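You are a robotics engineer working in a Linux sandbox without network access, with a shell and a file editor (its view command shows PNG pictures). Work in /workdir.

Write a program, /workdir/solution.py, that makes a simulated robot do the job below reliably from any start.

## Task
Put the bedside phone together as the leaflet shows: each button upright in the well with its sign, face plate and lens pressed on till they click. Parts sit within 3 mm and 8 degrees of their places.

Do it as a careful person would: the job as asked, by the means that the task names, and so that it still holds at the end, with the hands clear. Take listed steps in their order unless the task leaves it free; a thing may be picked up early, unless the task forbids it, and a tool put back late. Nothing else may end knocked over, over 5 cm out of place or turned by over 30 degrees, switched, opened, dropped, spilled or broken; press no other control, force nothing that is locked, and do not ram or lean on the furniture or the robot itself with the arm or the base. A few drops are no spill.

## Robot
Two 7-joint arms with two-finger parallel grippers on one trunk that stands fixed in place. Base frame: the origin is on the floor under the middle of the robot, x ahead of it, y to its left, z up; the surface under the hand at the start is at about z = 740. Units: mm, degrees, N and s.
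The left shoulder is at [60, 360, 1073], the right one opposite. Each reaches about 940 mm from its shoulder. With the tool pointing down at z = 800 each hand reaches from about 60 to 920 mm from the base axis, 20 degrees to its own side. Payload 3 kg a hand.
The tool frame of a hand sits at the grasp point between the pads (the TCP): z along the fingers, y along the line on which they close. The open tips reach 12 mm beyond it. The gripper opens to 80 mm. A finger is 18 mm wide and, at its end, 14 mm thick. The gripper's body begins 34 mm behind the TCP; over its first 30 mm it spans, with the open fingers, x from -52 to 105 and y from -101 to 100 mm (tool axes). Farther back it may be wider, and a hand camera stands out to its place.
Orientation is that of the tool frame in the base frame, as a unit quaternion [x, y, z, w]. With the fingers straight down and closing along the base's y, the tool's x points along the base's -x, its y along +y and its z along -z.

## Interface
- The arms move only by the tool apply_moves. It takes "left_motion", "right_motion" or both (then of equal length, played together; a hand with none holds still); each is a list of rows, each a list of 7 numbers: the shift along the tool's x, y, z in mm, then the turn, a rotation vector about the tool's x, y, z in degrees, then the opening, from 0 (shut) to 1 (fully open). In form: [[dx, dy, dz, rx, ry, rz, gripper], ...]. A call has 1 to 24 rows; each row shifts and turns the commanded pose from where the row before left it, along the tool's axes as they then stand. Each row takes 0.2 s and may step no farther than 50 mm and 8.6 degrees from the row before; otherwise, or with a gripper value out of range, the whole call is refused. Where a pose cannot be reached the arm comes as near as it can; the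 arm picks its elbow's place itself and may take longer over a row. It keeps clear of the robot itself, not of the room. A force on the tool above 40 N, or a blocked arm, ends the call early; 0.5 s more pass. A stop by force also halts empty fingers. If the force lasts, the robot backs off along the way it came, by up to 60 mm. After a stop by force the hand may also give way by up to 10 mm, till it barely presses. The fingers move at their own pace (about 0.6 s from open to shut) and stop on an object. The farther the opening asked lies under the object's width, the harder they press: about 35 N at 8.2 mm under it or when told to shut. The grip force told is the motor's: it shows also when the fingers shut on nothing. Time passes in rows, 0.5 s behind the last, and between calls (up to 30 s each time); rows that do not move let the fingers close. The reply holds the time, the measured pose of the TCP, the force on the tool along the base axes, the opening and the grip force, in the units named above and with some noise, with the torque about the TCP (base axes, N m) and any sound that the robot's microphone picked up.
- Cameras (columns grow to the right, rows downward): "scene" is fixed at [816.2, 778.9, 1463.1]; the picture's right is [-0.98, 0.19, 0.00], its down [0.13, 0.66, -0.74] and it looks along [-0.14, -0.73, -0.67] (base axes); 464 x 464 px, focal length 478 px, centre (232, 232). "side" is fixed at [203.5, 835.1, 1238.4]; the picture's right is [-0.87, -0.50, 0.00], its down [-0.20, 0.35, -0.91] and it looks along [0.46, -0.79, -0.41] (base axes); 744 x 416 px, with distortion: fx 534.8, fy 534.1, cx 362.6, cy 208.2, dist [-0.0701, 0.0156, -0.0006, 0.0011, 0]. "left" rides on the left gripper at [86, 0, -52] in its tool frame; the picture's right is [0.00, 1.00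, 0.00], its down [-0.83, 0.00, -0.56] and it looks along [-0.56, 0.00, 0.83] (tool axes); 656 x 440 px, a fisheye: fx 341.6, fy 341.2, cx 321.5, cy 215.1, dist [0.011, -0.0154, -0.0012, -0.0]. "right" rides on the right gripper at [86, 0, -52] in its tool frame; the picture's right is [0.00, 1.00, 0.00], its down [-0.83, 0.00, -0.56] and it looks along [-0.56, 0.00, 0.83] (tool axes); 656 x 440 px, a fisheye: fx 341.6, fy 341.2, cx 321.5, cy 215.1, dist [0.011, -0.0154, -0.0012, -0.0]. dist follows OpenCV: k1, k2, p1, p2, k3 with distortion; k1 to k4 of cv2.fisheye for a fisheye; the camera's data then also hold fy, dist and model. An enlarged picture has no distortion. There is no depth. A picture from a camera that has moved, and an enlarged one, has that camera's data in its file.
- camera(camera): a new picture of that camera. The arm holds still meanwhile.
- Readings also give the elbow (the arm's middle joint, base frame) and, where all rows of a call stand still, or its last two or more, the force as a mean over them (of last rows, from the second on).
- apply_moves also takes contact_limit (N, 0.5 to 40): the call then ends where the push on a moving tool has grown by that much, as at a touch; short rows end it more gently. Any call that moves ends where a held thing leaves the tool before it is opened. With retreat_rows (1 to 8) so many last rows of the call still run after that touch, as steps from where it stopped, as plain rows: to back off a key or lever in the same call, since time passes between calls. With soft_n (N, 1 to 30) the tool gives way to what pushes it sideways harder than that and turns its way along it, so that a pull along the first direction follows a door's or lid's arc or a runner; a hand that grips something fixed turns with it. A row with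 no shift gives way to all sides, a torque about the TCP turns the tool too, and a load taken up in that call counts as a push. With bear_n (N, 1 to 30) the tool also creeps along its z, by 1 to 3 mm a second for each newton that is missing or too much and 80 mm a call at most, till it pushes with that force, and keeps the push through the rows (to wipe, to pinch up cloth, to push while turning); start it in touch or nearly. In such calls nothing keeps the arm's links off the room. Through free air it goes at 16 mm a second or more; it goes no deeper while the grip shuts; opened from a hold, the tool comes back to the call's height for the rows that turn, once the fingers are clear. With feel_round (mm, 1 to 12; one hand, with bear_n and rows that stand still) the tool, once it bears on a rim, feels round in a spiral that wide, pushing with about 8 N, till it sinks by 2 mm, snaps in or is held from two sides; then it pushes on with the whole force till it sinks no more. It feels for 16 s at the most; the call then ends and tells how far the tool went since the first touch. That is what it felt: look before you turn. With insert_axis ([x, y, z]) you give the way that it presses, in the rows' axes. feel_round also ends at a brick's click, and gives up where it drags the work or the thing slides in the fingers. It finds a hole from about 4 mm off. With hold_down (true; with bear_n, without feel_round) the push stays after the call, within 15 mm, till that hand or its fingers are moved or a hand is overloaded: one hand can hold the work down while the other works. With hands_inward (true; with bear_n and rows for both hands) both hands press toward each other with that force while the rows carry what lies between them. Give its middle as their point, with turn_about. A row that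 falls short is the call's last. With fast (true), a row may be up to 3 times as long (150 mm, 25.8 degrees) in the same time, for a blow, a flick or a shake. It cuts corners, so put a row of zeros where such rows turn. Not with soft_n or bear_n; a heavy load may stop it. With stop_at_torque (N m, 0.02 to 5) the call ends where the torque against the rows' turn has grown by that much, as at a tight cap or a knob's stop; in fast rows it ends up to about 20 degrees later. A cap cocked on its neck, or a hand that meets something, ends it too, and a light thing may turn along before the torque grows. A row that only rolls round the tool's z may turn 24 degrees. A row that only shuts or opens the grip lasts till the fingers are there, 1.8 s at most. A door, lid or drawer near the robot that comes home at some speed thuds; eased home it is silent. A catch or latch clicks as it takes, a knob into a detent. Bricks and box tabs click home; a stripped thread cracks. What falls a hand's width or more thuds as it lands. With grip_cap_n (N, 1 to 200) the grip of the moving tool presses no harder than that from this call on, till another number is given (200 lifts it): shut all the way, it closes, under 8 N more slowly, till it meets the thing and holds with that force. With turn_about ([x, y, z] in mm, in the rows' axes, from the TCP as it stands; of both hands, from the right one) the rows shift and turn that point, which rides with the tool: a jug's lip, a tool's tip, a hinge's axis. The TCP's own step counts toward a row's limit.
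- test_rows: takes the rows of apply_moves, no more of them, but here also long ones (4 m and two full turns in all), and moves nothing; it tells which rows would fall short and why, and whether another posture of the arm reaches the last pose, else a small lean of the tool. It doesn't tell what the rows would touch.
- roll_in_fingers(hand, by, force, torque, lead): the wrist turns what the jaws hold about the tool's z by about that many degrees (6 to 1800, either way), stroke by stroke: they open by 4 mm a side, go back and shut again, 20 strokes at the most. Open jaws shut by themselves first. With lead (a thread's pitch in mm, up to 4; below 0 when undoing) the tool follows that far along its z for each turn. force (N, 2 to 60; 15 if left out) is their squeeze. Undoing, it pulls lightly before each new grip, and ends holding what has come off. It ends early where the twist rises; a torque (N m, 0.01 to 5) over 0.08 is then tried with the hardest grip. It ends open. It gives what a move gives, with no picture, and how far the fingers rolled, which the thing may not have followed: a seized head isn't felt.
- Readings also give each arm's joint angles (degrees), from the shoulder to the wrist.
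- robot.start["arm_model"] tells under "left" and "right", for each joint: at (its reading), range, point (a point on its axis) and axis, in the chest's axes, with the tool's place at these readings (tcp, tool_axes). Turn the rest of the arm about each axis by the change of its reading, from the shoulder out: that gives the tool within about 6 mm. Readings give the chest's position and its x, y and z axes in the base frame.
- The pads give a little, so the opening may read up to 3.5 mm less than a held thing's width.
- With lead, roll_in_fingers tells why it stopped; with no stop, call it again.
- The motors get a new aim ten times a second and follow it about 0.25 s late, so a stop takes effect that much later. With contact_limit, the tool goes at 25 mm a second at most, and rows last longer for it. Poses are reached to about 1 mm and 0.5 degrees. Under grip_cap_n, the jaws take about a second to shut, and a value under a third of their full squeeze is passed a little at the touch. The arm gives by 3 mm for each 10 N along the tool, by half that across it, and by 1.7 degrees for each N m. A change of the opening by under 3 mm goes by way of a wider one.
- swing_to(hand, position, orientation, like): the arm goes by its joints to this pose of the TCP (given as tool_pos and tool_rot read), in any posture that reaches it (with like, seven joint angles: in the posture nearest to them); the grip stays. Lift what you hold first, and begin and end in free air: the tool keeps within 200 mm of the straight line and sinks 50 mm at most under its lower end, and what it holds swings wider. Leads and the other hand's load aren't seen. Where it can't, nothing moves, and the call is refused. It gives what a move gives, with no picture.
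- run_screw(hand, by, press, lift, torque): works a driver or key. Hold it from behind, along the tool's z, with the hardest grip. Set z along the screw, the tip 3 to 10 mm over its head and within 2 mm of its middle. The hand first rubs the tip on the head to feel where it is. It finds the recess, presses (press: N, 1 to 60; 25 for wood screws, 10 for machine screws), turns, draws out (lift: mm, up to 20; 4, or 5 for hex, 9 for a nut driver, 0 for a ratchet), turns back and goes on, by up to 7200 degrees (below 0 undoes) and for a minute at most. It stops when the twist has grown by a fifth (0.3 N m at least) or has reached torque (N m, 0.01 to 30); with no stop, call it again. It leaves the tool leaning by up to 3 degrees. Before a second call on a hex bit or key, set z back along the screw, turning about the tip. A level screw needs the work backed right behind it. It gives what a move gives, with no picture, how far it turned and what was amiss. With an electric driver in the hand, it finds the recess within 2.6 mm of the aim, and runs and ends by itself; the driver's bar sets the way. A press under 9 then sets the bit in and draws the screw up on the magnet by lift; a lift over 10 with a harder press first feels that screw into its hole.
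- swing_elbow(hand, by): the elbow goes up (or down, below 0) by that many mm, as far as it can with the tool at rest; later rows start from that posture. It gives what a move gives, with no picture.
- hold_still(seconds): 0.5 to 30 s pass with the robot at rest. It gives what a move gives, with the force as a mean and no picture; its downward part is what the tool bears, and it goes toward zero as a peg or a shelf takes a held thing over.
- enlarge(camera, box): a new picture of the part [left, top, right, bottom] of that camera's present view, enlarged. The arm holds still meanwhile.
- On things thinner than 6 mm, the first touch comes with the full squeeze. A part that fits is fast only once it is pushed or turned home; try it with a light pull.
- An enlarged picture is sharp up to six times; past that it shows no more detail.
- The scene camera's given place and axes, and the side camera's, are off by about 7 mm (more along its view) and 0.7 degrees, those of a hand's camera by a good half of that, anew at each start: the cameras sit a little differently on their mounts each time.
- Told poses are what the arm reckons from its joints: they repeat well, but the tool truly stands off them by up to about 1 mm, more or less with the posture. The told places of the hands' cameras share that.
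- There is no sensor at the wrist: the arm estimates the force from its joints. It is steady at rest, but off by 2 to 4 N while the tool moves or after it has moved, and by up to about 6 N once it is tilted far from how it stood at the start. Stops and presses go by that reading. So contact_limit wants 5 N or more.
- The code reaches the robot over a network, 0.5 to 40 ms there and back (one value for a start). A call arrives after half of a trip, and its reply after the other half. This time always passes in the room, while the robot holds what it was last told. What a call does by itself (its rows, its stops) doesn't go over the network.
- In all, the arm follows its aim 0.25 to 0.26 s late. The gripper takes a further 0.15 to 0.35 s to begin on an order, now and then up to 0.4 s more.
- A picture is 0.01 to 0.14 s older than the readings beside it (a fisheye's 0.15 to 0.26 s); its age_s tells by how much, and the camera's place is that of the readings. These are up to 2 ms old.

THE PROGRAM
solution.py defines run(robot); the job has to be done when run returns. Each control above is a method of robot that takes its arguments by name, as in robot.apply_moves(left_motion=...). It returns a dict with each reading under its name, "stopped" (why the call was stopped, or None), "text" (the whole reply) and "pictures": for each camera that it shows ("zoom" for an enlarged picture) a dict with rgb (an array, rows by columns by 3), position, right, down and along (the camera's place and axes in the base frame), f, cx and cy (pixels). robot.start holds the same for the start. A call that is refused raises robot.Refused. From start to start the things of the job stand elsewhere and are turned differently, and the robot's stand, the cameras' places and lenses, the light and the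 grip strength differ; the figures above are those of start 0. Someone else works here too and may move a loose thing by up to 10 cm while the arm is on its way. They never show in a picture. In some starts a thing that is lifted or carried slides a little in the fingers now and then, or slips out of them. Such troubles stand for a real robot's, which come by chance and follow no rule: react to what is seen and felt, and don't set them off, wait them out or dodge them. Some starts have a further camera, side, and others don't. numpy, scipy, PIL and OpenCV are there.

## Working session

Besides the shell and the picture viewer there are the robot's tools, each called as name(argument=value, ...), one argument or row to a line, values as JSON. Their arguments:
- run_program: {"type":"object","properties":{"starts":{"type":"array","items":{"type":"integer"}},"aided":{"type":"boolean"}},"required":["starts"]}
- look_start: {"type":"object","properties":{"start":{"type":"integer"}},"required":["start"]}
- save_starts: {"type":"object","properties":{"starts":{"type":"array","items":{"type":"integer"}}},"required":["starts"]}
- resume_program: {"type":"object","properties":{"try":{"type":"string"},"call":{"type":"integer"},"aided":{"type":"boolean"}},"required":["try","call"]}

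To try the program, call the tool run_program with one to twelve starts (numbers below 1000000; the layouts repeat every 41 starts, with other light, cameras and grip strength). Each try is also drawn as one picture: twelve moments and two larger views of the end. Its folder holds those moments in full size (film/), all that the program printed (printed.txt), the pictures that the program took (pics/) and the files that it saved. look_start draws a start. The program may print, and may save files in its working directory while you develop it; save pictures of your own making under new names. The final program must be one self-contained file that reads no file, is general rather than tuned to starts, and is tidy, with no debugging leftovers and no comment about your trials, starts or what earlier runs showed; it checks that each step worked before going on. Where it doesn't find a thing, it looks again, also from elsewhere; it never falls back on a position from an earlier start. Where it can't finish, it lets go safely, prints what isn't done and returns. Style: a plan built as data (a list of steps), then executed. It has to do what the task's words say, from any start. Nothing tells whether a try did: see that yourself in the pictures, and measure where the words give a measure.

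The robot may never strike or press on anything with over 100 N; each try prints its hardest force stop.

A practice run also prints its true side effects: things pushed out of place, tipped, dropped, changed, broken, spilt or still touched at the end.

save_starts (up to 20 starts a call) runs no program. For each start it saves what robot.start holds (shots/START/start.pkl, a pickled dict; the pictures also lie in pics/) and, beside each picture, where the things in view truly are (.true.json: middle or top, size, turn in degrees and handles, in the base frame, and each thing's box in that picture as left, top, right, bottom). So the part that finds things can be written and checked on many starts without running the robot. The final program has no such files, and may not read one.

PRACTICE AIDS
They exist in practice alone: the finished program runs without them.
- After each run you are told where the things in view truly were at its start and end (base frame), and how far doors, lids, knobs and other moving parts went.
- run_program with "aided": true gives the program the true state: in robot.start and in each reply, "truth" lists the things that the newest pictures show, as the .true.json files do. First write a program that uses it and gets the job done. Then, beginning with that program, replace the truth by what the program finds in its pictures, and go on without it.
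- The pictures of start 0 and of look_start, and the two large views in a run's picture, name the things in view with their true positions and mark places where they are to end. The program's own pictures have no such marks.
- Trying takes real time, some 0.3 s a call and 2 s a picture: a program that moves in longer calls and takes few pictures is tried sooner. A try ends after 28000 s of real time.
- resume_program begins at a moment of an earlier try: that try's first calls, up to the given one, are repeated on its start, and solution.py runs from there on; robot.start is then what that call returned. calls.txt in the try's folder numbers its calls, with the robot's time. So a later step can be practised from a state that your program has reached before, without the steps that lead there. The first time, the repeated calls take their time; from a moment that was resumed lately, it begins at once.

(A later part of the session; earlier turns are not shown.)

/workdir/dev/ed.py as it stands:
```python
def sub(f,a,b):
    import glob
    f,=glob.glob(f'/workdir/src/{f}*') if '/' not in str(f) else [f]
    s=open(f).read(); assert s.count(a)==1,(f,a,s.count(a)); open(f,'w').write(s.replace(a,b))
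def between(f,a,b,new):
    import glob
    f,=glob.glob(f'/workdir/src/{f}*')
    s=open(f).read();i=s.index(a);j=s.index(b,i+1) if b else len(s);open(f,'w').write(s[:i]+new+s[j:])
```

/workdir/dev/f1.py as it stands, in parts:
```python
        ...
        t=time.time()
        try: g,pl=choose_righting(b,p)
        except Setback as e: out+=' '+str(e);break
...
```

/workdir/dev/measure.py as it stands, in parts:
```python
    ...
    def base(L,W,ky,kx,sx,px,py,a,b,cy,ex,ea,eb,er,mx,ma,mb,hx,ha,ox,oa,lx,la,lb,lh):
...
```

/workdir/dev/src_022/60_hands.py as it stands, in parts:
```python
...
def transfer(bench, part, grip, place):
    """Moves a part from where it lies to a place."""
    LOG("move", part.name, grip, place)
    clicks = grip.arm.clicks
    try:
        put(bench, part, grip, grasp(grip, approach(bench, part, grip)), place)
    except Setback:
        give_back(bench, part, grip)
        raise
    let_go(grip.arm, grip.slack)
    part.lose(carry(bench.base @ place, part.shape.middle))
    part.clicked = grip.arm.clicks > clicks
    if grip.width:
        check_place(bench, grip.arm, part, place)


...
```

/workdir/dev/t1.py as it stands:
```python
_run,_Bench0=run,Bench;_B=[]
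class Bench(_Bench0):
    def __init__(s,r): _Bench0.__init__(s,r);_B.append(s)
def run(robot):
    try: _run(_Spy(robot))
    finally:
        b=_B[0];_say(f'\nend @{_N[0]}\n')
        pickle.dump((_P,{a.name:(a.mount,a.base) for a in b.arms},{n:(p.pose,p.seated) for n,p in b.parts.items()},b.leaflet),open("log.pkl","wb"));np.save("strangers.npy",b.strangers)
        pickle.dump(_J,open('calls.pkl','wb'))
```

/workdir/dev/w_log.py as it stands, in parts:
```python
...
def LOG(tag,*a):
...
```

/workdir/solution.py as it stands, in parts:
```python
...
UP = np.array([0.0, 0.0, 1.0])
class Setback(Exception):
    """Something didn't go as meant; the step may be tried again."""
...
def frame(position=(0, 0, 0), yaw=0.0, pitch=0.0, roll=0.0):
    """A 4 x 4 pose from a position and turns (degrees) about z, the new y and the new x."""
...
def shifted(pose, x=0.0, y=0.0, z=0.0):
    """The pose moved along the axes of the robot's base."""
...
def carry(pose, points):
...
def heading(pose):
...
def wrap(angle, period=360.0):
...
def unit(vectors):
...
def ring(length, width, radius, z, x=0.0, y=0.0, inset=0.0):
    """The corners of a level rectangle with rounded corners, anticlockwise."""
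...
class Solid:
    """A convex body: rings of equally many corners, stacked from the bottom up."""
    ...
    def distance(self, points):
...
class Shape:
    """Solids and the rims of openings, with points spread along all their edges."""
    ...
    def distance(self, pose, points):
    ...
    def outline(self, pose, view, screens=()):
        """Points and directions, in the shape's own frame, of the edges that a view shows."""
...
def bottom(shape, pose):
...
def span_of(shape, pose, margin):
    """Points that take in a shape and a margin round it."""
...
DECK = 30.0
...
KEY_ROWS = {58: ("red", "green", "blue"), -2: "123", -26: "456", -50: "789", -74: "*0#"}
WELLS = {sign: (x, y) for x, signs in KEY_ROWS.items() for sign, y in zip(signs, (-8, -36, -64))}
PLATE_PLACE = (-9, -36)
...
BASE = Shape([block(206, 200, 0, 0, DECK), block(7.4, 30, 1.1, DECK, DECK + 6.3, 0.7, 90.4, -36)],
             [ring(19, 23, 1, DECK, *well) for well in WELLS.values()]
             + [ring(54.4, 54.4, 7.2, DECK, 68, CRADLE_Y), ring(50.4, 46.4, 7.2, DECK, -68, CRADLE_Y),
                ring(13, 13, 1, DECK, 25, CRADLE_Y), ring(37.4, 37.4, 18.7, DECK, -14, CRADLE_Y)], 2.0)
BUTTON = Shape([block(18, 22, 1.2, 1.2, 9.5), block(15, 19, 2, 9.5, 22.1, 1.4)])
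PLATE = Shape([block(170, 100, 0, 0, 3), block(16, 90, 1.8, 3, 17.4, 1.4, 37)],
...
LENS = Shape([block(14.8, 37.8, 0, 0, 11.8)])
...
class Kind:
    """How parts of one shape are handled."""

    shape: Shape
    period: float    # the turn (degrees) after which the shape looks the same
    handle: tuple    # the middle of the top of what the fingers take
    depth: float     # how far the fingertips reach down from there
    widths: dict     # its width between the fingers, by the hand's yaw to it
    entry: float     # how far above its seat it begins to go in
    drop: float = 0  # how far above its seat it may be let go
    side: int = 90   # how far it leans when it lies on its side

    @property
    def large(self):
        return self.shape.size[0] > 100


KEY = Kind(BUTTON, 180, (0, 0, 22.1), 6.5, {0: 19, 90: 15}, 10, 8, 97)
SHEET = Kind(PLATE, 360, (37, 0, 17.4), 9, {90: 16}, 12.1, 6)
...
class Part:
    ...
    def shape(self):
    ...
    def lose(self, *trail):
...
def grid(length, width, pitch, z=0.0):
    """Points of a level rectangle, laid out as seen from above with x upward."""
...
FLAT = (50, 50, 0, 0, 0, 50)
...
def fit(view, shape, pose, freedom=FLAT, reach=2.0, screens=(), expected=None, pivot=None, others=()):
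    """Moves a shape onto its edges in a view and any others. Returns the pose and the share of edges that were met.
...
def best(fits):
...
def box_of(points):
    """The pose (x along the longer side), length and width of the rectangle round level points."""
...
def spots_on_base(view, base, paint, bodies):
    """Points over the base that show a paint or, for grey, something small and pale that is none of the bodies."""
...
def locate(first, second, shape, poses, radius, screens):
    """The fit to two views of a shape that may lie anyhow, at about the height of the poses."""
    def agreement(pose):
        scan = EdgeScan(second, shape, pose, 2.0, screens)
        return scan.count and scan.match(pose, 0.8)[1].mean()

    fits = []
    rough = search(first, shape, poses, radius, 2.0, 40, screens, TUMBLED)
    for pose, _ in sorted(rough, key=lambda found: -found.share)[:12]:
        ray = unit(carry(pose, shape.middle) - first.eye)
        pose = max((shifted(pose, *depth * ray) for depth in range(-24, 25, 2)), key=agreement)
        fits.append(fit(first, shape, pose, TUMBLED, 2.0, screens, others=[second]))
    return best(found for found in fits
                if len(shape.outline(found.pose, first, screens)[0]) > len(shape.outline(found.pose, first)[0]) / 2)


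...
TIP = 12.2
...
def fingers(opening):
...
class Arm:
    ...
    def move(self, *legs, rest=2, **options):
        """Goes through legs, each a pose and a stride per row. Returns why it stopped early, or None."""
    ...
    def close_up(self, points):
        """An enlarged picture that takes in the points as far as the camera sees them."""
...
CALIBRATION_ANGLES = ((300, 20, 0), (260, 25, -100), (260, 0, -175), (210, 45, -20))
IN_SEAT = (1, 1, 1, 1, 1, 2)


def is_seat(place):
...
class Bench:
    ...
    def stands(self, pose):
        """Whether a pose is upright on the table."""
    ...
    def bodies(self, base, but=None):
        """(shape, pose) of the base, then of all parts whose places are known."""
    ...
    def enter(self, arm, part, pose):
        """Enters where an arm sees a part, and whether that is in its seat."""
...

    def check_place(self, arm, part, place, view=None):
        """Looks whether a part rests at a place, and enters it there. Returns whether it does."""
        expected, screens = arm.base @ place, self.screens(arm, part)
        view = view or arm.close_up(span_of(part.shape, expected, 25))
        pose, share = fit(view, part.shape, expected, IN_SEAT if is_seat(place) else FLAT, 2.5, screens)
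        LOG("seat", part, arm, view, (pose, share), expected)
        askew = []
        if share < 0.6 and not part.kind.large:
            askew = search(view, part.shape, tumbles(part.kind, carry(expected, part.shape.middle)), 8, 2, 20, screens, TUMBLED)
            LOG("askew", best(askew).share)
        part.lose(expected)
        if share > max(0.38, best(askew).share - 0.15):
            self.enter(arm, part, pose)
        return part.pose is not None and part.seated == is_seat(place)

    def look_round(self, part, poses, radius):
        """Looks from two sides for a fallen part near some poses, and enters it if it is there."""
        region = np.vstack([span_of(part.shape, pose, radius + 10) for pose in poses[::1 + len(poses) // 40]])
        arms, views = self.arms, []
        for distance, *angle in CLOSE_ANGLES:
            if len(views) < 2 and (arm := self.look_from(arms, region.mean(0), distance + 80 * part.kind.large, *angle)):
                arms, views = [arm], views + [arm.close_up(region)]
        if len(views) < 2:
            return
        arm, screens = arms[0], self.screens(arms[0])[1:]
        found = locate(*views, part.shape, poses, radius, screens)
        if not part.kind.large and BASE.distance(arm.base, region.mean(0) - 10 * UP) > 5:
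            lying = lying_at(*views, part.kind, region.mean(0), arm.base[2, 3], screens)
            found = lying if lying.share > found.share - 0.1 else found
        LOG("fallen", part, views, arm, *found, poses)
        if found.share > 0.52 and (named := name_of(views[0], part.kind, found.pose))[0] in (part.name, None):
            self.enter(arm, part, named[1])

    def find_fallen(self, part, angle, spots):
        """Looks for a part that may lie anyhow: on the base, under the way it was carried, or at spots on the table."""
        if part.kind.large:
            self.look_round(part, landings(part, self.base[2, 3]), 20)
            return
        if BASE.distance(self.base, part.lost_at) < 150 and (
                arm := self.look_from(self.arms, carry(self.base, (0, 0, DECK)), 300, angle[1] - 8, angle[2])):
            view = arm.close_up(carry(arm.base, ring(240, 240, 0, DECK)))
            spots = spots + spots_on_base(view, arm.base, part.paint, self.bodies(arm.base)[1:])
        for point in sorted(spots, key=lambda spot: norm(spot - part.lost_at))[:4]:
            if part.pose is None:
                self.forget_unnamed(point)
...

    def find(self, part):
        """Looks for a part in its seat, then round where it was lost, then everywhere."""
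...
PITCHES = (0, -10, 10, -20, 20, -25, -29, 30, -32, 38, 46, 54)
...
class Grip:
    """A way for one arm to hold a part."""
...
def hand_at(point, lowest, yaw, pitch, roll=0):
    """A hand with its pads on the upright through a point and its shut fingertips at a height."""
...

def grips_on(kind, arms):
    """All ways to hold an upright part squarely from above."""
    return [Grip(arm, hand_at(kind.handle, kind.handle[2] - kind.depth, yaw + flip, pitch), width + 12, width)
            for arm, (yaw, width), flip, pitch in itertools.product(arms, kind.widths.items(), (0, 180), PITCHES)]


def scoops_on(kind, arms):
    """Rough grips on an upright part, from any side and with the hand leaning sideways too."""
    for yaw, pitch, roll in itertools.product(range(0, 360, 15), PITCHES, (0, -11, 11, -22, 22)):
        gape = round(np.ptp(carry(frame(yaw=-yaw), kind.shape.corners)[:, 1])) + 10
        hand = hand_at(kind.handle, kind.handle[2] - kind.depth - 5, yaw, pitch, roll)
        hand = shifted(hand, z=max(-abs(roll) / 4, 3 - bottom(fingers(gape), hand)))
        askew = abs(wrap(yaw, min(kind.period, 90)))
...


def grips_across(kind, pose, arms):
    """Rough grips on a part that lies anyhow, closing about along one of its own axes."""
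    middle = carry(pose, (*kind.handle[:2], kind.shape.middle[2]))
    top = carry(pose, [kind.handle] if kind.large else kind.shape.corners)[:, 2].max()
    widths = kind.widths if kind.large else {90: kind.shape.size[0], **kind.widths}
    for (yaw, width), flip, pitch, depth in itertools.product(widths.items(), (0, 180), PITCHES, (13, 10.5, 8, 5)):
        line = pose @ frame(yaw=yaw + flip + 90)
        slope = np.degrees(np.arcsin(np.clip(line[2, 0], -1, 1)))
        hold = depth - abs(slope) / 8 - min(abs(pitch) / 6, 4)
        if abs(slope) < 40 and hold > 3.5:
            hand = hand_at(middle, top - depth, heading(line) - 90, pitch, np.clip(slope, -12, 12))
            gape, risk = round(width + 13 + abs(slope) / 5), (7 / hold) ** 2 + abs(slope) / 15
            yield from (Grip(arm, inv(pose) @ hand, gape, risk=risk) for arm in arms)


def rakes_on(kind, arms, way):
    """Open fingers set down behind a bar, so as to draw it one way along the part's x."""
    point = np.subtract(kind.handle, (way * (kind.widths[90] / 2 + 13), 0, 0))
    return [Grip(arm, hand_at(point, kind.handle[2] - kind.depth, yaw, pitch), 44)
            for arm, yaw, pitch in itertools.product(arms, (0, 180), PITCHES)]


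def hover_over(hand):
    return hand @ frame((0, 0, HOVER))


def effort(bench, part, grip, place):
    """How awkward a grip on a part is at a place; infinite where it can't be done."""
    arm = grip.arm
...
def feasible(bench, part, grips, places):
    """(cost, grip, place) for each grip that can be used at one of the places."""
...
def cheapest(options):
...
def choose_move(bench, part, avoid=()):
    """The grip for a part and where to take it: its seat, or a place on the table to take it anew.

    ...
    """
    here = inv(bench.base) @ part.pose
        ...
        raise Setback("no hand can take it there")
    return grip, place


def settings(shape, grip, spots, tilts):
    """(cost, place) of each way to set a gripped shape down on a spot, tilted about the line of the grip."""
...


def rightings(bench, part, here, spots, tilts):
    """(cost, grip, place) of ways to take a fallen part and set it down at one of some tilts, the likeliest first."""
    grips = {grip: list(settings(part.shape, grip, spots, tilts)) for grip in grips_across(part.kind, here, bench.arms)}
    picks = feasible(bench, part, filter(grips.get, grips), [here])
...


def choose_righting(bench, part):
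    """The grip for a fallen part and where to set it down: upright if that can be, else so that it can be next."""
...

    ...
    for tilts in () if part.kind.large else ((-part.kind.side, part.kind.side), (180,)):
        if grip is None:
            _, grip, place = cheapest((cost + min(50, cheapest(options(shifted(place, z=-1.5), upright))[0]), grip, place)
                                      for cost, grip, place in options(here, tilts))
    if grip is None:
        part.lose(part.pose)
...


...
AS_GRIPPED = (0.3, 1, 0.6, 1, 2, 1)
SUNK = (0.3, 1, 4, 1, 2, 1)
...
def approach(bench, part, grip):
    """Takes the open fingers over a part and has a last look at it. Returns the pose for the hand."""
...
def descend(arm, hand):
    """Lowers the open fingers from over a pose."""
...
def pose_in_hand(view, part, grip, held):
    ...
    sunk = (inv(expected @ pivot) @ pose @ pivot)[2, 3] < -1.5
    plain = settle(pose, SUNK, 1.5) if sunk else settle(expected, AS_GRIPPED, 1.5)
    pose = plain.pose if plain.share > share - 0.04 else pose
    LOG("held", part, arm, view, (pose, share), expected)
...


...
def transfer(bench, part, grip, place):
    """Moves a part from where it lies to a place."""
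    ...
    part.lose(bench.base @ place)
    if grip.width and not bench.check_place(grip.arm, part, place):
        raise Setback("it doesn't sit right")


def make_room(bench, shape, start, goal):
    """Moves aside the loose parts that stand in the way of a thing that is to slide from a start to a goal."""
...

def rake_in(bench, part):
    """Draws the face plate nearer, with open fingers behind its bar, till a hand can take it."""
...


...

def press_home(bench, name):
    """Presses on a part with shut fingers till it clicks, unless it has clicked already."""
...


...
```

```bash
cd /workdir; cat > /tmp/e.py <<'E'
import sys;sys.path.insert(0,'dev')
from ed import *
# order and grips
sub('20','''WELLS = {sign: (x, y) for x, signs in KEY_ROWS.items() for sign, y in zip(signs, (-8, -36, -64))}''',
'''# The outer wells of a row are filled first, while the fingers still have room beside them.
WELLS = {signs[column]: (x, -8 - 28 * column) for x, signs in KEY_ROWS.items() for column in (0, 2, 1)}''')
sub('20','''BUTTON = ''','''HOLLOWS = Shape([Solid(rim - 12 * UP, rim + 12 * UP) for rim in BASE.rims], spacing=30.0)
BUTTON = ''')
sub('25','''    side: int = 90 ''','''    nip: float = 0   # a lesser depth, for seats beside which the fingers have no room
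    side: int = 90 ''')
sub('25','6.5, {0: 19, 90: 15}, 10, 8, 97)','9.5, {0: 19, 90: 15}, 10, 7, 5.5, 97)')
between('55','def grips_on','def scoops_on','''def grips_on(kind, arms):
    """All ways to hold an upright part squarely from above."""
    depths = {kind.depth, kind.nip or kind.depth}
    grips = []
    for (yaw, width), flip, pitch, depth in itertools.product(kind.widths.items(), (0, 180), PITCHES, depths):
        hand = hand_at(kind.handle, kind.handle[2] - depth, yaw + flip, pitch)
        risk = 0 if depth == kind.depth else 0.3 if pitch >= -20 else 1.6
        grips += [Grip(arm, hand, width + 12, width, risk) for arm in arms]
    return grips


''')
sub('55','kind.handle[2] - kind.depth - 5,','kind.handle[2] - max(kind.depth, 11.5),')
between('55','def grips_across','def rakes_on','''def grips_across(kind, pose, arms):
    """Rough grips on a part that lies anyhow, closing about along one of its own axes."""
    middle = carry(pose, (*kind.handle[:2], kind.shape.middle[2]))
    points = carry(pose, kind.shape.points)
    top = carry(pose, kind.handle)[2] if kind.large else points[:, 2].max()
    lines = [(pose @ frame(yaw=yaw + 90), width) for yaw, width in kind.widths.items()]
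    if not kind.large:
        lines += [(pose, kind.shape.size[0]), (pose @ frame(pitch=90), kind.shape.size[2] + 3)]
    for (line, width), sense, depth in itertools.product(lines, (1, -1), (13, 10.5, 8, 6.5, 5)):
        slope = sense * np.degrees(np.arcsin(np.clip(line[2, 0], -1, 1)))
        point = middle if kind.large else box_of(points[points[:, 2] > top - depth])[0][:3, 3]
        risk = (6 / depth) ** 2 + abs(slope) / 15
        for pitch, roll in itertools.product(PITCHES, {0, 6 * round(np.clip(slope / 6, -2, 2))}) if abs(slope) < 40 else ():
            hand = inv(pose) @ hand_at(point, top - depth, heading(line) - 90 * sense, pitch, roll)
            yield from (Grip(arm, hand, round(width + 12), risk=risk + abs(slope - roll) / 30) for arm in arms)


def props_on(kind, pose, arms):
    """Shut fingers set down on the deck, on the side to which a part leans."""
    side = frame(yaw=np.degrees(np.arctan2(pose[1, 2], pose[0, 2])))
    edge = carry(inv(side) @ pose, kind.shape.corners)[:, 0].max()
    for yaw, pitch in itertools.product((0, 90, 180, 270), PITCHES):
        hand = hand_at(carry(inv(side) @ pose, kind.handle), DECK + 1.5, yaw, pitch)
        hand = side @ shifted(hand, x=edge + 2 - carry(hand, fingers(0).solids[0].rings)[..., 0].min() - 14 * (yaw == 270))
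        yield from (Grip(arm, inv(pose) @ hand, 0) for arm in arms)


''')
sub('55','''edge + 2 - carry(hand, fingers(0).solids[0].rings)[..., 0].min() - 14 * (yaw == 270))''','''edge + 2 - carry(hand, ring(18, 28, 0, 3 - TIP))[:, 0].min())''')
between('55','def settings','def rightings','''def settings(kind, grip, spots, tilts):
    """(cost, place) of each way to set a gripped part down on a spot at one of some tilts."""
    for tilt, spin in itertools.product(tilts, range(0, 360, min(kind.period, 90))):
        turned = frame(pitch=tilt) @ frame(yaw=spin)
        across, along, up = (turned @ grip.hand)[2, :3]
        square = not tilt % 180 or abs(tilt) > 45 or abs((turned @ grip.hand)[1, 1]) > 0.9
        if square and abs(along) < 0.5 and min(PITCHES) - 3 < -np.degrees(np.arctan2(across, up)) < max(PITCHES) + 3:
            turned = shifted(turned, z=1.5 - bottom(kind.shape, turned))
            yield from ((abs(wrap(tilt, 90)) / 12, spot @ turned) for spot in spots)


''')
sub('55','settings(part.shape, grip','settings(part.kind, grip')
sub('55','''    if grip is None:
        part.lose(part.pose)
        raise Setback("no hand can pick it up")
    return grip, place''','''    return grip, place''')
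sub('60','''    plain = settle(pose, SUNK, 1.5) if sunk else settle(expected, AS_GRIPPED, 1.5)
''','''    starts = [expected @ pivot @ frame((0, y, z)) @ inv(pivot) for y, z, _ in JITTER]
    plain = settle(pose, SUNK, 1.5) if sunk else best(settle(start, AS_GRIPPED, 1.5) for start in starts)
''')
sub('50','IN_SEAT = (1, 1, 1, 1, 1, 2)\n','IN_SEAT = (1, 1, 1, 1, 1, 2)\nJITTER = grid(4.5, 4.5, 1.5).reshape(-1, 3)\n')
between('50','    def check_place','    def look_round','''    def check_place(self, arm, part, place):
        """Looks whether a part rests at a place, and enters it there or as lost."""
        expected, screens = arm.base @ place, self.screens(arm, part)
        view, freedom = arm.close_up(span_of(part.shape, expected, 25)), IN_SEAT if is_seat(place) else FLAT
        pose, share = best(fit(view, part.shape, shifted(expected, *shift), freedom, 2.0, screens) for shift in JITTER)
        LOG("seat", part, arm, view, (pose, share), expected)
        part.lose(expected)
        if share > (0.42 if part.kind.large else 0.6):
            self.enter(arm, part, pose)

''')
sub('50','found = locate(*views, part.shape, poses, radius, screens)','''found = best(each for each in locate(*views, part.shape, poses, radius, screens)
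                     if not buried(part.shape, inv(arm.base) @ each.pose))''')
sub('50','found.share > 0.52 and','found.share > 0.49 and')
sub('38','''    return best(found for found in fits
                if len(shape.outline(found.pose, first, screens)[0]) > len(shape.outline(found.pose, first)[0]) / 2)
''','''    return fits


def buried(shape, place):
    """Whether a shape would reach into the table or the body of the base."""
    points = carry(place, shape.points)
    room = np.maximum(BASE.distance(np.eye(4), points), -HOLLOWS.distance(np.eye(4), points))
    return min(room.min(), points[:, 2].min()) < -3.5
''')
sub('38','"""The fit to two views of a shape that may lie anyhow','"""Fits to two views of a shape that may lie anyhow')
sub('50','''            spots = spots + spots_on_base(view, arm.base, part.paint, self.bodies(arm.base)[1:])''',
'''            lamp = LENS, arm.base @ frame(self.parts["lens"].seat)
            spots = spots + spots_on_base(view, arm.base, part.paint, [lamp, *self.bodies(arm.base)[1:]])''')
sub('60','''    if grip.width and not bench.check_place(grip.arm, part, place):
        raise Setback("it doesn't sit right")''','''    if grip.width:
        bench.check_place(grip.arm, part, place)''')
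between('60','def rake_in','def press_home','''def shove(bench, part, grips, path):
    """Sets the fingers down beside a part and pushes it along a path of shifts."""
    _, grip, _ = cheapest(feasible(bench, part, grips, [inv(bench.base) @ part.pose]))
    try:
        if grip is None:
            raise Setback("no hand gets at it")
        LOG("move", part.name, grip, inv(bench.base) @ part.pose)
        arm, hand = grip.arm, approach(bench, part, grip)
        descend(arm, hand)
        arm.move(*((shifted(hand, *shift), norm(path[-1]) / 15) for shift in path), contact_limit=15)
        LOG("pulled", (arm.pose - hand)[:3, 3])
        back = shifted(arm.aim, *-2 * unit(path[-1])[:2])
        arm.move((back, 2), (hover_over(back), 8))
    finally:
        part.lose(shifted(part.pose, *path[-1][:2]))


def rake_in(bench, part):
    """Draws the face plate nearer, with open fingers behind its bar, till a hand can take it."""
    here, way = inv(bench.base) @ part.pose, -np.sign(part.pose[0, 0])
    grips = grips_on(part.kind, bench.arms)
    pull = next((pull for pull in range(30, 120, 10)
                 if feasible(bench, part, grips, [here @ frame((way * (pull - 25), 0, 0))])), 120)
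    slide = way * pull * part.pose[:3, 0]
    make_room(bench, part.shape, part.pose, shifted(part.pose, *slide))
    shove(bench, part, rakes_on(part.kind, bench.arms, way), [slide])


def recover(bench, part):
    """Takes a fallen part to the table or, where it leans in a well and can't be gripped, tips it back up."""
    grip, place = choose_righting(bench, part)
    if grip:
        transfer(bench, part, grip, place)
    else:
        back = -unit(part.pose[:3, 2] * (1, 1, 0))
        props = props_on(part.kind, inv(bench.base) @ part.pose, bench.arms)
        shove(bench, part, props, [push * back + rise * UP for push, rise in ((2, 0), (7, 5), (12, 16))])


def seat_part(bench, name):
    """Brings a part into its seat, by way of places on the table where that is needed."""
    part = bench.parts[name]
    for _ in range(7):
        bench.find(part)
        if part.seated:
            return
        if not bench.stands(part.pose):
            recover(bench, part)
        elif part.kind is SHEET and not feasible(bench, part, grips_on(SHEET, bench.arms), [inv(bench.base) @ part.pose]):
            rake_in(bench, part)
        else:
            transfer(bench, part, *choose_move(bench, part))
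    raise Setback("no hand can take it to its place")


def confirm(bench, *names):
    """Looks whether parts still sit in their places, and seats again those that don't."""
    for name in names:
        part = bench.parts[name]
        if part.seated:
            part.lose(bench.base @ frame(part.seat))
        seat_part(bench, name)


''')
E
python /tmp/e.py; cat > dev/t6.py <<'E'
# tipped keys: released beside the well's middle
_lower=lower;_F={};_cur=[None]
_put=put
def put(bench,part,grip,held,place):
    _cur[0]=_F[part.name].pop(0) if is_seat(place) and _F.get(part.name) else None
    return _put(bench,part,grip,held,place)
def lower(arm,hand,entry,short):
    if _cur[0] is None: return _lower(arm,hand,entry,short)
    LOG('DROP',np.array(_cur[0]));arm.move((shifted(hand,*_cur[0]),5));return True
_F.update({'green':[(2.5,0,11.5),(-2.5,0,11.5)],'2':[(2.5,0,11.5)],'6':[(0,2.5,12)],'5':[(2.5,0,11.5),(-2.5,0,11.5),(0,2.5,11.5),(2,2,12)]})
PLAN=[s for s in PLAN[:7]]+[s for s in PLAN[7:22] if s[2] in('red','green','blue',*'123456')]+[('check',confirm,'green','2','5')]
E
cat src/*.py dev/w_log.py dev/t1.py dev/t6.py > solution.py; sed -i 's/        try: g,pl=choose_righting(b,p)/        g,pl=choose_righting(b,p)/; s/        except Setback as e: .*/        if g is None: out+=" none";break/' dev/f1.py; OMP_NUM_THREADS=1 timeout 500 python dev/f1.py
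```

```text
3 [ 755. -100.] up[ 1.   0.3 -0.1] | 46s r pick[15.  0.] risk0.2 put[90.  0.] lean97 | 1s r pick[90. 54.] risk0.2 put[-180.  -27.] lean16
3 [ 507. -200.] up[ 0.8 -0.5 -0.1] | 2s r pick[-31.  54.] risk0.2 put[-180.  -27.] lean16
3 [743. 250.] up[-1.  -0.3 -0.1] | 62s l pick[-74.   0.] risk0.7 put[-180.    0.] lean97 | 1s r pick[90. 54.] risk0.2 put[-180.  -27.] lean16
3 [ 874. -200.] up[ 1.   0.  -0.1] | 56s r pick[  1. -25.] risk0.2 put[ 90. -25.] lean97 | 1s r pick[90. 54.] risk0.2 put[-180.  -27.] lean16
3 [ 843. -100.] up[-0. -0. -1.] | 50s r pick[ -7. -29.] risk0.3 put[90. 54.] lean97 | 1s r pick[ 90. -29.] risk0.2 put[ 0. 52.] lean16
plunger [ 570. -200.] up[-1.  -0.3  0. ] | 1s l pick[ 15. -20.] risk0.6 put[45. 54.] lean16
plunger [ 620. -100.] up[1.  0.2 0. ] | 1s r pick[-170.  -29.] risk0.3 put[90. 53.] lean8
plunger [ 550. -200.] up[-0.6 -0.8  0. ] | 32s r pick[-37.  10.] risk0.3 put[90. 10.] lean90 | 1s r pick[-0. 46.] risk0.3 put[-180.  -28.] lean16
plunger [746. 250.] up[ 1. -0.  0.] | 22s l pick[-91.   0.] risk0.3 put[-90.   0.] lean90 | 1s r pick[-0. 46.] risk0.3 put[-180.  -28.] lean16
plunger [ 892. -100.] up[-0. -0. -1.] none
lens [775. 250.] up[0.7 0.8 0. ] | 1s l pick[-131.  -20.] risk0.3 put[45. 46.] lean24
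lens [789. 250.] up[-0.4  0.9  0. ] | 1s l pick[-68. -25.] risk0.3 put[ 0. 41.] lean24
lens [694. 250.] up[ 0.9 -0.4  0. ] | 46s l pick[66. 10.] risk0.2 put[45. 10.] lean90 | 2s r pick[-45.  54.] risk0.6 put[-180.  -20.] lean16
lens [643. 250.] up[-0.4  0.9  0. ] | 1s l pick[-64. -20.] risk0.3 put[45. 46.] lean24
lens [ 738. -100.] up[-0.  0. -1.] | 16s r pick[51.  0.] risk0.3 put[0. 0.] lean180 | 16s l pick[180.   0.] risk0.3 put[-180.    0.] lean180 | 16s l pick[180.   0.] risk0.3 put[-180.    0.] lean180 | 16s l pick[180.   0.] risk0.3 put[-180.    0.] lean180
sounder [ 856. -200.] up[-0.7 -0.7  0. ] | 4s r pick[ 44. -32.] risk0.2 put[-45.  50.] lean8
```

```bash
cd /workdir && ls && ls src dev runs | head -100 && wc -l src/* && cat dev/mk dev/t6.py dev/t1.py dev/w_log.py
```

```text
dev
pics
runs
shots
solution.py
src
start0
dev:
_extra.py
a.py
an.py
ba0.py
c1.py
c2.py
d1.py
d2.py
d3.py
ed.py
ends.py
f1.py
h1.py
h2.py
h3.py
handsets.pkl
head.py
k1.py
k2.py
layouts.pkl
lg
lib.py
m2.py
m3.py
m4.py
m5.py
measure.py
mk
mksigns.py
r1.py
s1.py
s2.py
s3.py
s4.py
s5.py
s6.py
s7.py
s8.py
scans.py
signs.pkl
src_022
src_024
state.py
t1.py
t2.py
t3.py
t4.py
t5.py
t6.py
t_survey.py
util.py
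v.py
w_log.py

runs:
002_start1
003_start0
004_start0
005_start0
006_start0
007_start10
007_start14
007_start15
007_start2
008_start1
008_start12
008_start19
008_start5
008_start9
009_start11
009_start13
009_start3
009_start4
009_start6
009_start7
010_start1
011_start1
012_start1
013_start1
014_start1
015_start0
015_start11
015_start12
015_start3
015_start5
015_start6
016_start12
017_start12
018_start5
019_start5
020_start11
020_start12
020_start15
020_start3
020_start4
020_start5
020_start7
020_start8
021_start11
   23 src/00_head.py
  154 src/10_geometry.py
   28 src/20_kit.py
   75 src/25_parts.py
  142 src/30_views.py
   92 src/35_finding.py
  108 src/37_spotting.py
  146 src/38_reading.py
  182 src/40_arm.py
  315 src/50_bench.py
  201 src/55_planning.py
  284 src/60_hands.py
   51 src/90_plan.py
 1801 total
#!/bin/bash
cd /workdir; cat src/*.py dev/w_log.py dev/t1.py > solution.py; python -c "import ast;ast.parse(open('solution.py').read())" && python -m pyflakes solution.py 2>/dev/null | head
# tipped keys: released beside the well's middle
_lower=lower;_F={};_cur=[None]
_put=put
def put(bench,part,grip,held,place):
    _cur[0]=_F[part.name].pop(0) if is_seat(place) and _F.get(part.name) else None
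    return _put(bench,part,grip,held,place)
def lower(arm,hand,entry,short):
    if _cur[0] is None: return _lower(arm,hand,entry,short)
    LOG('DROP',np.array(_cur[0]));arm.move((shifted(hand,*_cur[0]),5));return True
_F.update({'green':[(2.5,0,11.5),(-2.5,0,11.5)],'2':[(2.5,0,11.5)],'6':[(0,2.5,12)],'5':[(2.5,0,11.5),(-2.5,0,11.5),(0,2.5,11.5),(2,2,12)]})
PLAN=[s for s in PLAN[:7]]+[s for s in PLAN[7:22] if s[2] in('red','green','blue',*'123456')]+[('check',confirm,'green','2','5')]
_run,_Bench0=run,Bench;_B=[]
class Bench(_Bench0):
    def __init__(s,r): _Bench0.__init__(s,r);_B.append(s)
def run(robot):
    try: _run(_Spy(robot))
    finally:
        b=_B[0];_say(f'\nend @{_N[0]}\n')
        pickle.dump((_P,{a.name:(a.mount,a.base) for a in b.arms},{n:(p.pose,p.seated) for n,p in b.parts.items()},b.leaflet),open("log.pkl","wb"));np.save("strangers.npy",b.strangers)
        pickle.dump(_J,open('calls.pkl','wb'))
import pickle,time,os
_P=[];_L=[None]
def _f(a,n=1): return '['+' '.join(f'{x:.{n}f}' for x in np.ravel(a))+']'
def _pic(v): return dict(rgb=v.rgb.astype(np.uint8),f=v.told_focal[0],fy=v.told_focal[1],cx=v.centre[0],cy=v.centre[1],position=v.told[:3,3],right=v.told[:3,0],down=v.told[:3,1],along=v.told[:3,2],dist=v.fisheye,model=None if v.fisheye is None else 'fisheye')
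def _say(s):
    with open('log.txt','a') as f: f.write(s)
_N=[0]
def LOG(tag,*a):
    if tag in('pick','held','seat','base'):
        part,arm,view,found,exp=a[:5]
        if found is None: return _say(f' {tag}:none')
        T=a[5] if tag=='base' else np.eye(4)
        _P.append((tag,part.name,_pic(view) if view is not _L[-1] else None,arm.mount,found[0],arm.pose,arm.opening,exp))
        _L[-1]=view
        _say(f' {tag}#{len(_P)-1} {found[1]:.2f}{_f(step_of(inv(exp@T)@found[0]@T))}')
    elif tag=='fallen':
        part,views,arm,pose,share,poses=a
        _P.append((tag,part.name,[_pic(v) for v in views],arm.mount,pose,poses[0],[n for n,p in _B[0].parts.items() if p.seated],arm.base))
        _say(f' fallen#{len(_P)-1} {share:.2f}'+(f'{_f(carry(inv(arm.base)@pose,part.shape.middle),0)} lean {lean(pose):.0f}' if share else ''))
    elif tag=='note': _say(f' n:{a[0]}{a[1]:.2f}'.replace('0.','.'))
    elif tag=='move':
        e=Rotation.from_matrix((a[2]@a[1].hand)[:3,:3]).as_euler('ZYX',degrees=True)
        _say(f'\n{a[0]} @{_N[0]} {a[1].arm.name[0]} {_f(e[:2],0)} w{a[1].width}'+('' if a[2][2,3]>5 else f' STAGE{_f(a[2][:2,3],0)}'))
    else: _say(f' {tag} '+' '.join(_f(x) if isinstance(x,np.ndarray) else f'{x:.2f}' if isinstance(x,float) else str(x) for x in a))
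_J=[]
class _Spy:
    def __init__(s,r): s.r=r;s.start=r.start;s.Refused=r.Refused
    def __getattr__(s,k):
        def call(**kw):
            _N[0]+=1;out=getattr(s.r,k)(**kw)
            _J.append((_N[0],k,{x:out[x] for x in out if x not in('pictures','text')}))
            extra={x:out[x] for x in out if x not in s.start and out[x] and not any(w in x for w in('mean','allow','stops so far','stopped in'))}
            if extra: _say(f' <<{_N[0]} {extra}>>')
            if out.get('stopped') and 'as much as was asked' not in out['stopped']: _say(f' <<{_N[0]} {out["stopped"][:130]}>>')
            return out
        return call
```

```bash
cd /workdir && cat src/00_head.py src/10_geometry.py src/20_kit.py src/25_parts.py
```

```text
"""Puts the bedside phone together as its leaflet shows."""

import contextlib
import functools
import itertools
from dataclasses import dataclass, replace
from typing import NamedTuple

import cv2
import numpy as np
from numpy.linalg import inv, norm
from scipy import ndimage
from scipy.optimize import least_squares
from scipy.spatial import KDTree
from scipy.spatial.transform import Rotation

UP = np.array([0.0, 0.0, 1.0])


class Setback(Exception):
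    """Something didn't go as meant; the step may be tried again."""


# ---------------------------------------------------------------- geometry

def frame(position=(0, 0, 0), yaw=0.0, pitch=0.0, roll=0.0):
    """A 4 x 4 pose from a position and turns (degrees) about z, the new y and the new x."""
    pose = np.eye(4)
    pose[:3, :3] = Rotation.from_euler("ZYX", [yaw, pitch, roll], degrees=True).as_matrix()
    pose[:3, 3] = position
    return pose


def nudge(step):
    """A pose from a shift (mm) and a rotation vector (degrees)."""
    pose = np.eye(4)
    pose[:3, :3] = cv2.Rodrigues(np.radians(np.asarray(step[3:6], float)))[0]
    pose[:3, 3] = step[:3]
    return pose


def step_of(pose):
    """The shift and rotation vector of a pose."""
    return np.r_[pose[:3, 3], Rotation.from_matrix(pose[:3, :3]).as_rotvec(degrees=True)]


def shifted(pose, x=0.0, y=0.0, z=0.0):
    """The pose moved along the axes of the robot's base."""
    moved = pose.copy()
    moved[:3, 3] += (x, y, z)
    return moved


def at_height(pose, z):
    return shifted(pose, z=z - pose[2, 3])


def carry(pose, points):
    return np.asarray(points, float) @ pose[:3, :3].T + pose[:3, 3]


def heading(pose):
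    return np.degrees(np.arctan2(pose[1, 0], pose[0, 0]))


def lean(pose):
    return np.degrees(np.arccos(np.clip(pose[2, 2], -1, 1)))


def wrap(angle, period=360.0):
    return (angle + period / 2) % period - period / 2


def unit(vectors):
    return vectors / (norm(vectors, axis=-1, keepdims=True) + 1e-12)


def ring(length, width, radius, z, x=0.0, y=0.0, inset=0.0):
    """The corners of a level rectangle with rounded corners, anticlockwise."""
    pieces = 0 if radius == 0 else 2 if radius < 3 else 8
    corners = []
    for quarter, (sx, sy) in enumerate(((1, 1), (-1, 1), (-1, -1), (1, -1))):
        for angle in np.radians(90 * quarter + np.linspace(0, 90, pieces + 1)):
            corners.append((x + sx * (length / 2 - radius) + (radius - inset) * np.cos(angle),
                            y + sy * (width / 2 - radius) + (radius - inset) * np.sin(angle), z))
    corners = np.array(corners)
    return corners[norm(corners - np.roll(corners, 1, 0), axis=1) > 1e-6]


class Solid:
    """A convex body: rings of equally many corners, stacked from the bottom up."""

    def __init__(self, *rings):
        self.rings = np.array(rings)
        along = np.roll(self.rings, -1, 1) - self.rings
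        self.sides = unit(np.cross(along[:-1], np.diff(self.rings, axis=0)))
        self.normals = np.vstack([self.sides.reshape(-1, 3), -UP, UP])
        anchors = np.vstack([self.rings[:-1].reshape(-1, 3), self.rings[0, 0], self.rings[-1, 0]])
        self.offsets = (self.normals * anchors).sum(1)

    def edges(self):
        """Each edge as its two ends and the normals of its two faces."""
        levels, count = self.rings.shape[:2]
        faces = np.concatenate([[[-UP] * count], self.sides, [[UP] * count]])
        for level, k in itertools.product(range(levels), range(count)):
            corner = self.rings[level, k]
            yield corner, self.rings[level, (k + 1) % count], faces[level, k], faces[level + 1, k]
            if level + 1 < levels:
                yield corner, self.rings[level + 1, k], self.sides[level, k - 1], self.sides[level, k]

    def distance(self, points):
        return (points @ self.normals.T - self.offsets).max(-1)

    def hides(self, points, eye, margin):
        """Which points the body, grown by the margin, hides from the eye."""
        room = self.offsets + margin - points @ self.normals.T
        rate = (eye - points) @ self.normals.T
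        crossing = room / np.where(np.abs(rate) < 1e-9, 1e-9, rate)
        enters = np.where(rate <= -1e-9, crossing, 0).max(1).clip(0)
        leaves = np.where(rate > -1e-9, crossing, 1).min(1).clip(None, 1)
        return enters < leaves


def block(length, width, radius, bottom, top, bevel=0.0, x=0.0, y=0.0):
    """An upright prism with rounded corners and a bevelled top."""
    rings = [ring(length, width, radius, bottom, x, y), ring(length, width, radius, top - bevel, x, y)]
    if bevel:
        rings.append(ring(length, width, radius, top, x, y, bevel))
    return Solid(*rings)


class Shape:
    """Solids and the rims of openings, with points spread along all their edges."""

    def __init__(self, solids, rims=(), spacing=1.0):
        self.solids, self.rims, self.spacing = solids, rims, spacing
        self.corners = np.vstack([solid.rings.reshape(-1, 3) for solid in solids])
        self.middle = (self.corners.min(0) + self.corners.max(0)) / 2
        self.size = np.ptp(self.corners, axis=0)
        edges = [edge for solid in solids for edge in solid.edges()]
        edges += [(a, b, UP, -UP) for rim in rims for a, b in zip(rim, np.roll(rim, -1, 0))]
        rows = []
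        for a, b, one, other in edges:
            count = max(1, round(norm(b - a) / spacing))
            rows += [(a + (b - a) * (k + 0.5) / count, unit(b - a), one, other) for k in range(count)]
        self.points, self.tangents, self.one_face, self.other_face = np.transpose(rows, (1, 0, 2))
        self.sharp = (self.one_face * self.other_face).sum(1) < np.where(np.abs(self.tangents[:, 2]) < 0.1, 0.8, 0.3)

    def distance(self, pose, points):
        local = carry(inv(pose), points)
        return np.min([solid.distance(local) for solid in self.solids], axis=0)

    def hides(self, pose, points, eye, margin):
        back = inv(pose)
        points, eye = carry(back, points), carry(back, eye)
        return np.any([solid.hides(points, eye, margin) for solid in self.solids], axis=0)

    def outline(self, pose, view, screens=()):
        """Points and directions, in the shape's own frame, of the edges that a view shows."""
        sight = carry(inv(pose), view.eye) - self.points
        one, other = (sight * self.one_face).sum(1) > 0, (sight * self.other_face).sum(1) > 0
        index = np.flatnonzero((one != other) | (one & self.sharp))
        index = index[view.shows(carry(pose, self.points[index]))]
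        for shape, place, margin in [(self, pose, -0.03), *screens]:
            index = index[~shape.hides(place, carry(pose, self.points[index]), view.eye, margin)]
        return self.points[index], self.tangents[index]


def bottom(shape, pose):
    return carry(pose, shape.corners)[:, 2].min()


def span_of(shape, pose, margin):
    """Points that take in a shape and a margin round it."""
    return carry(pose, shape.corners + margin * unit(shape.corners - shape.middle))


# ---------------------------------------------------------------- the kit
# Every part has its origin in the middle of its underside, x toward the top of the phone and z up.

DECK = 30.0
WELL_FLOOR = 20.0
KEY_ROWS = {58: ("red", "green", "blue"), -2: "123", -26: "456", -50: "789", -74: "*0#"}
# The outer wells of a row are filled first, while the fingers still have room beside them.
WELLS = {signs[column]: (x, -8 - 28 * column) for x, signs in KEY_ROWS.items() for column in (0, 2, 1)}
PLATE_PLACE = (-9, -36)
CRADLE_Y = 64

BASE = Shape([block(206, 200, 0, 0, DECK), block(7.4, 30, 1.1, DECK, DECK + 6.3, 0.7, 90.4, -36)],
             [ring(19, 23, 1, DECK, *well) for well in WELLS.values()]
             + [ring(54.4, 54.4, 7.2, DECK, 68, CRADLE_Y), ring(50.4, 46.4, 7.2, DECK, -68, CRADLE_Y),
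                ring(13, 13, 1, DECK, 25, CRADLE_Y), ring(37.4, 37.4, 18.7, DECK, -14, CRADLE_Y)], 2.0)
HOLLOWS = Shape([Solid(rim - 12 * UP, rim + 12 * UP) for rim in BASE.rims], spacing=30.0)
BUTTON = Shape([block(18, 22, 1.2, 1.2, 9.5), block(15, 19, 2, 9.5, 22.1, 1.4)])
PLATE = Shape([block(170, 100, 0, 0, 3), block(16, 90, 1.8, 3, 17.4, 1.4, 37)],
              [ring(16.9, 20.9, 2, 3, x - PLATE_PLACE[0], y - PLATE_PLACE[1]) for x, y in WELLS.values()], 2.0)
LENS = Shape([block(14.8, 37.8, 0, 0, 11.8)])
SOUNDER = Shape([block(36, 36, 18, 1.2, 20, 1)])
PLUNGER = Shape([block(12, 12, 1.4, 1.2, 25, 1.2)])
HANDSET = Shape([block(51.6, 51.6, 12, 3, 23.7, x=68), block(47.6, 43.6, 12, 3, 23.7, x=-68),
                 block(180, 38, 14.5, 24, 40, 5)], spacing=2.0)
LEAFLET = Shape([Solid(ring(0.5, 426, 0, 0), ring(0.5, 426, 0, 267, 142))], spacing=4.0)
EASEL = Shape([Solid(ring(170, 440, 0, 0, 82), ring(10, 440, 0, 275, 148))], spacing=30.0)


@dataclass(frozen=True, eq=False)
class Kind:
    """How parts of one shape are handled."""

    shape: Shape
    period: float    # the turn (degrees) after which the shape looks the same
    handle: tuple    # the middle of the top of what the fingers take
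    depth: float     # how far the fingertips reach down from there
    widths: dict     # its width between the fingers, by the hand's yaw to it
    entry: float     # how far above its seat it begins to go in
    drop: float = 0  # how far above its seat it may be let go
    nip: float = 0   # a lesser depth, for seats beside which the fingers have no room
    side: int = 90   # how far it leans when it lies on its side

    @property
    def large(self):
        return self.shape.size[0] > 100


KEY = Kind(BUTTON, 180, (0, 0, 22.1), 9.5, {0: 19, 90: 15}, 10, 7, 5.5, 97)
SHEET = Kind(PLATE, 360, (37, 0, 17.4), 9, {90: 16}, 12.1, 6)
CAP = Kind(LENS, 180, (0, 0, 11.8), 8, {0: 37.8}, 6.3)
DISC = Kind(SOUNDER, 30, (0, 0, 20), 8, dict.fromkeys(range(0, 180, 30), 36), 10)
PEG = Kind(PLUNGER, 90, (0, 0, 25), 9, {0: 12, 90: 12}, 12)
RECEIVER = Kind(HANDSET, 360, (4, 0, 40), 17, {0: 38}, 7.5)


@dataclass(eq=False)
class Part:
    """One part of the kit and what is known of it."""

    name: str
    kind: Kind
    seat: tuple                # its place on the base
    period: float              # the turn (degrees) after which it is right again
    paint: str = "grey"
    pose: np.ndarray = None    # where it was last seen
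    trail: list = None         # if it is lost: the poses that it last had
    seated: bool = False

    @property
    def shape(self):
        return self.kind.shape

    @property
    def seats(self):
        return [frame(self.seat, yaw) for yaw in range(0, 360, self.period)]

    @property
    def lost_at(self):
        return np.mean([carry(pose, self.shape.middle) for pose in self.trail], axis=0)

    def lose(self, *trail):
        self.pose, self.trail, self.seated = None, trail, False


def kit():
    parts = [Part(sign, KEY, (*well, WELL_FLOOR), 360 if sign.isdigit() else 180, sign if sign.isalpha() else "grey")
             for sign, well in WELLS.items()]
    parts += [Part("face plate", SHEET, (*PLATE_PLACE, DECK), 360),
              Part("lens", CAP, (90.4, -36, DECK), 180, "orange"),
              Part("sounder", DISC, (-14, CRADLE_Y, 20), 30),
              Part("plunger", PEG, (25, CRADLE_Y, 18), 90, "yellow"),
              Part("handset", RECEIVER, (0, CRADLE_Y, 22.5), 360)]
    return {part.name: part for part in parts}


@functools.lru_cache(maxsize=2)
def assembly(*parts):
    """The base with parts in their seats, as one shape."""
    pieces = [(BASE, (0, 0, 0))] + [(part.shape, part.seat) for part in parts]
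    return Shape([Solid(*solid.rings + seat) for shape, seat in pieces for solid in shape.solids],
                 [rim + seat for shape, seat in pieces for rim in shape.rims], 2.0)
```

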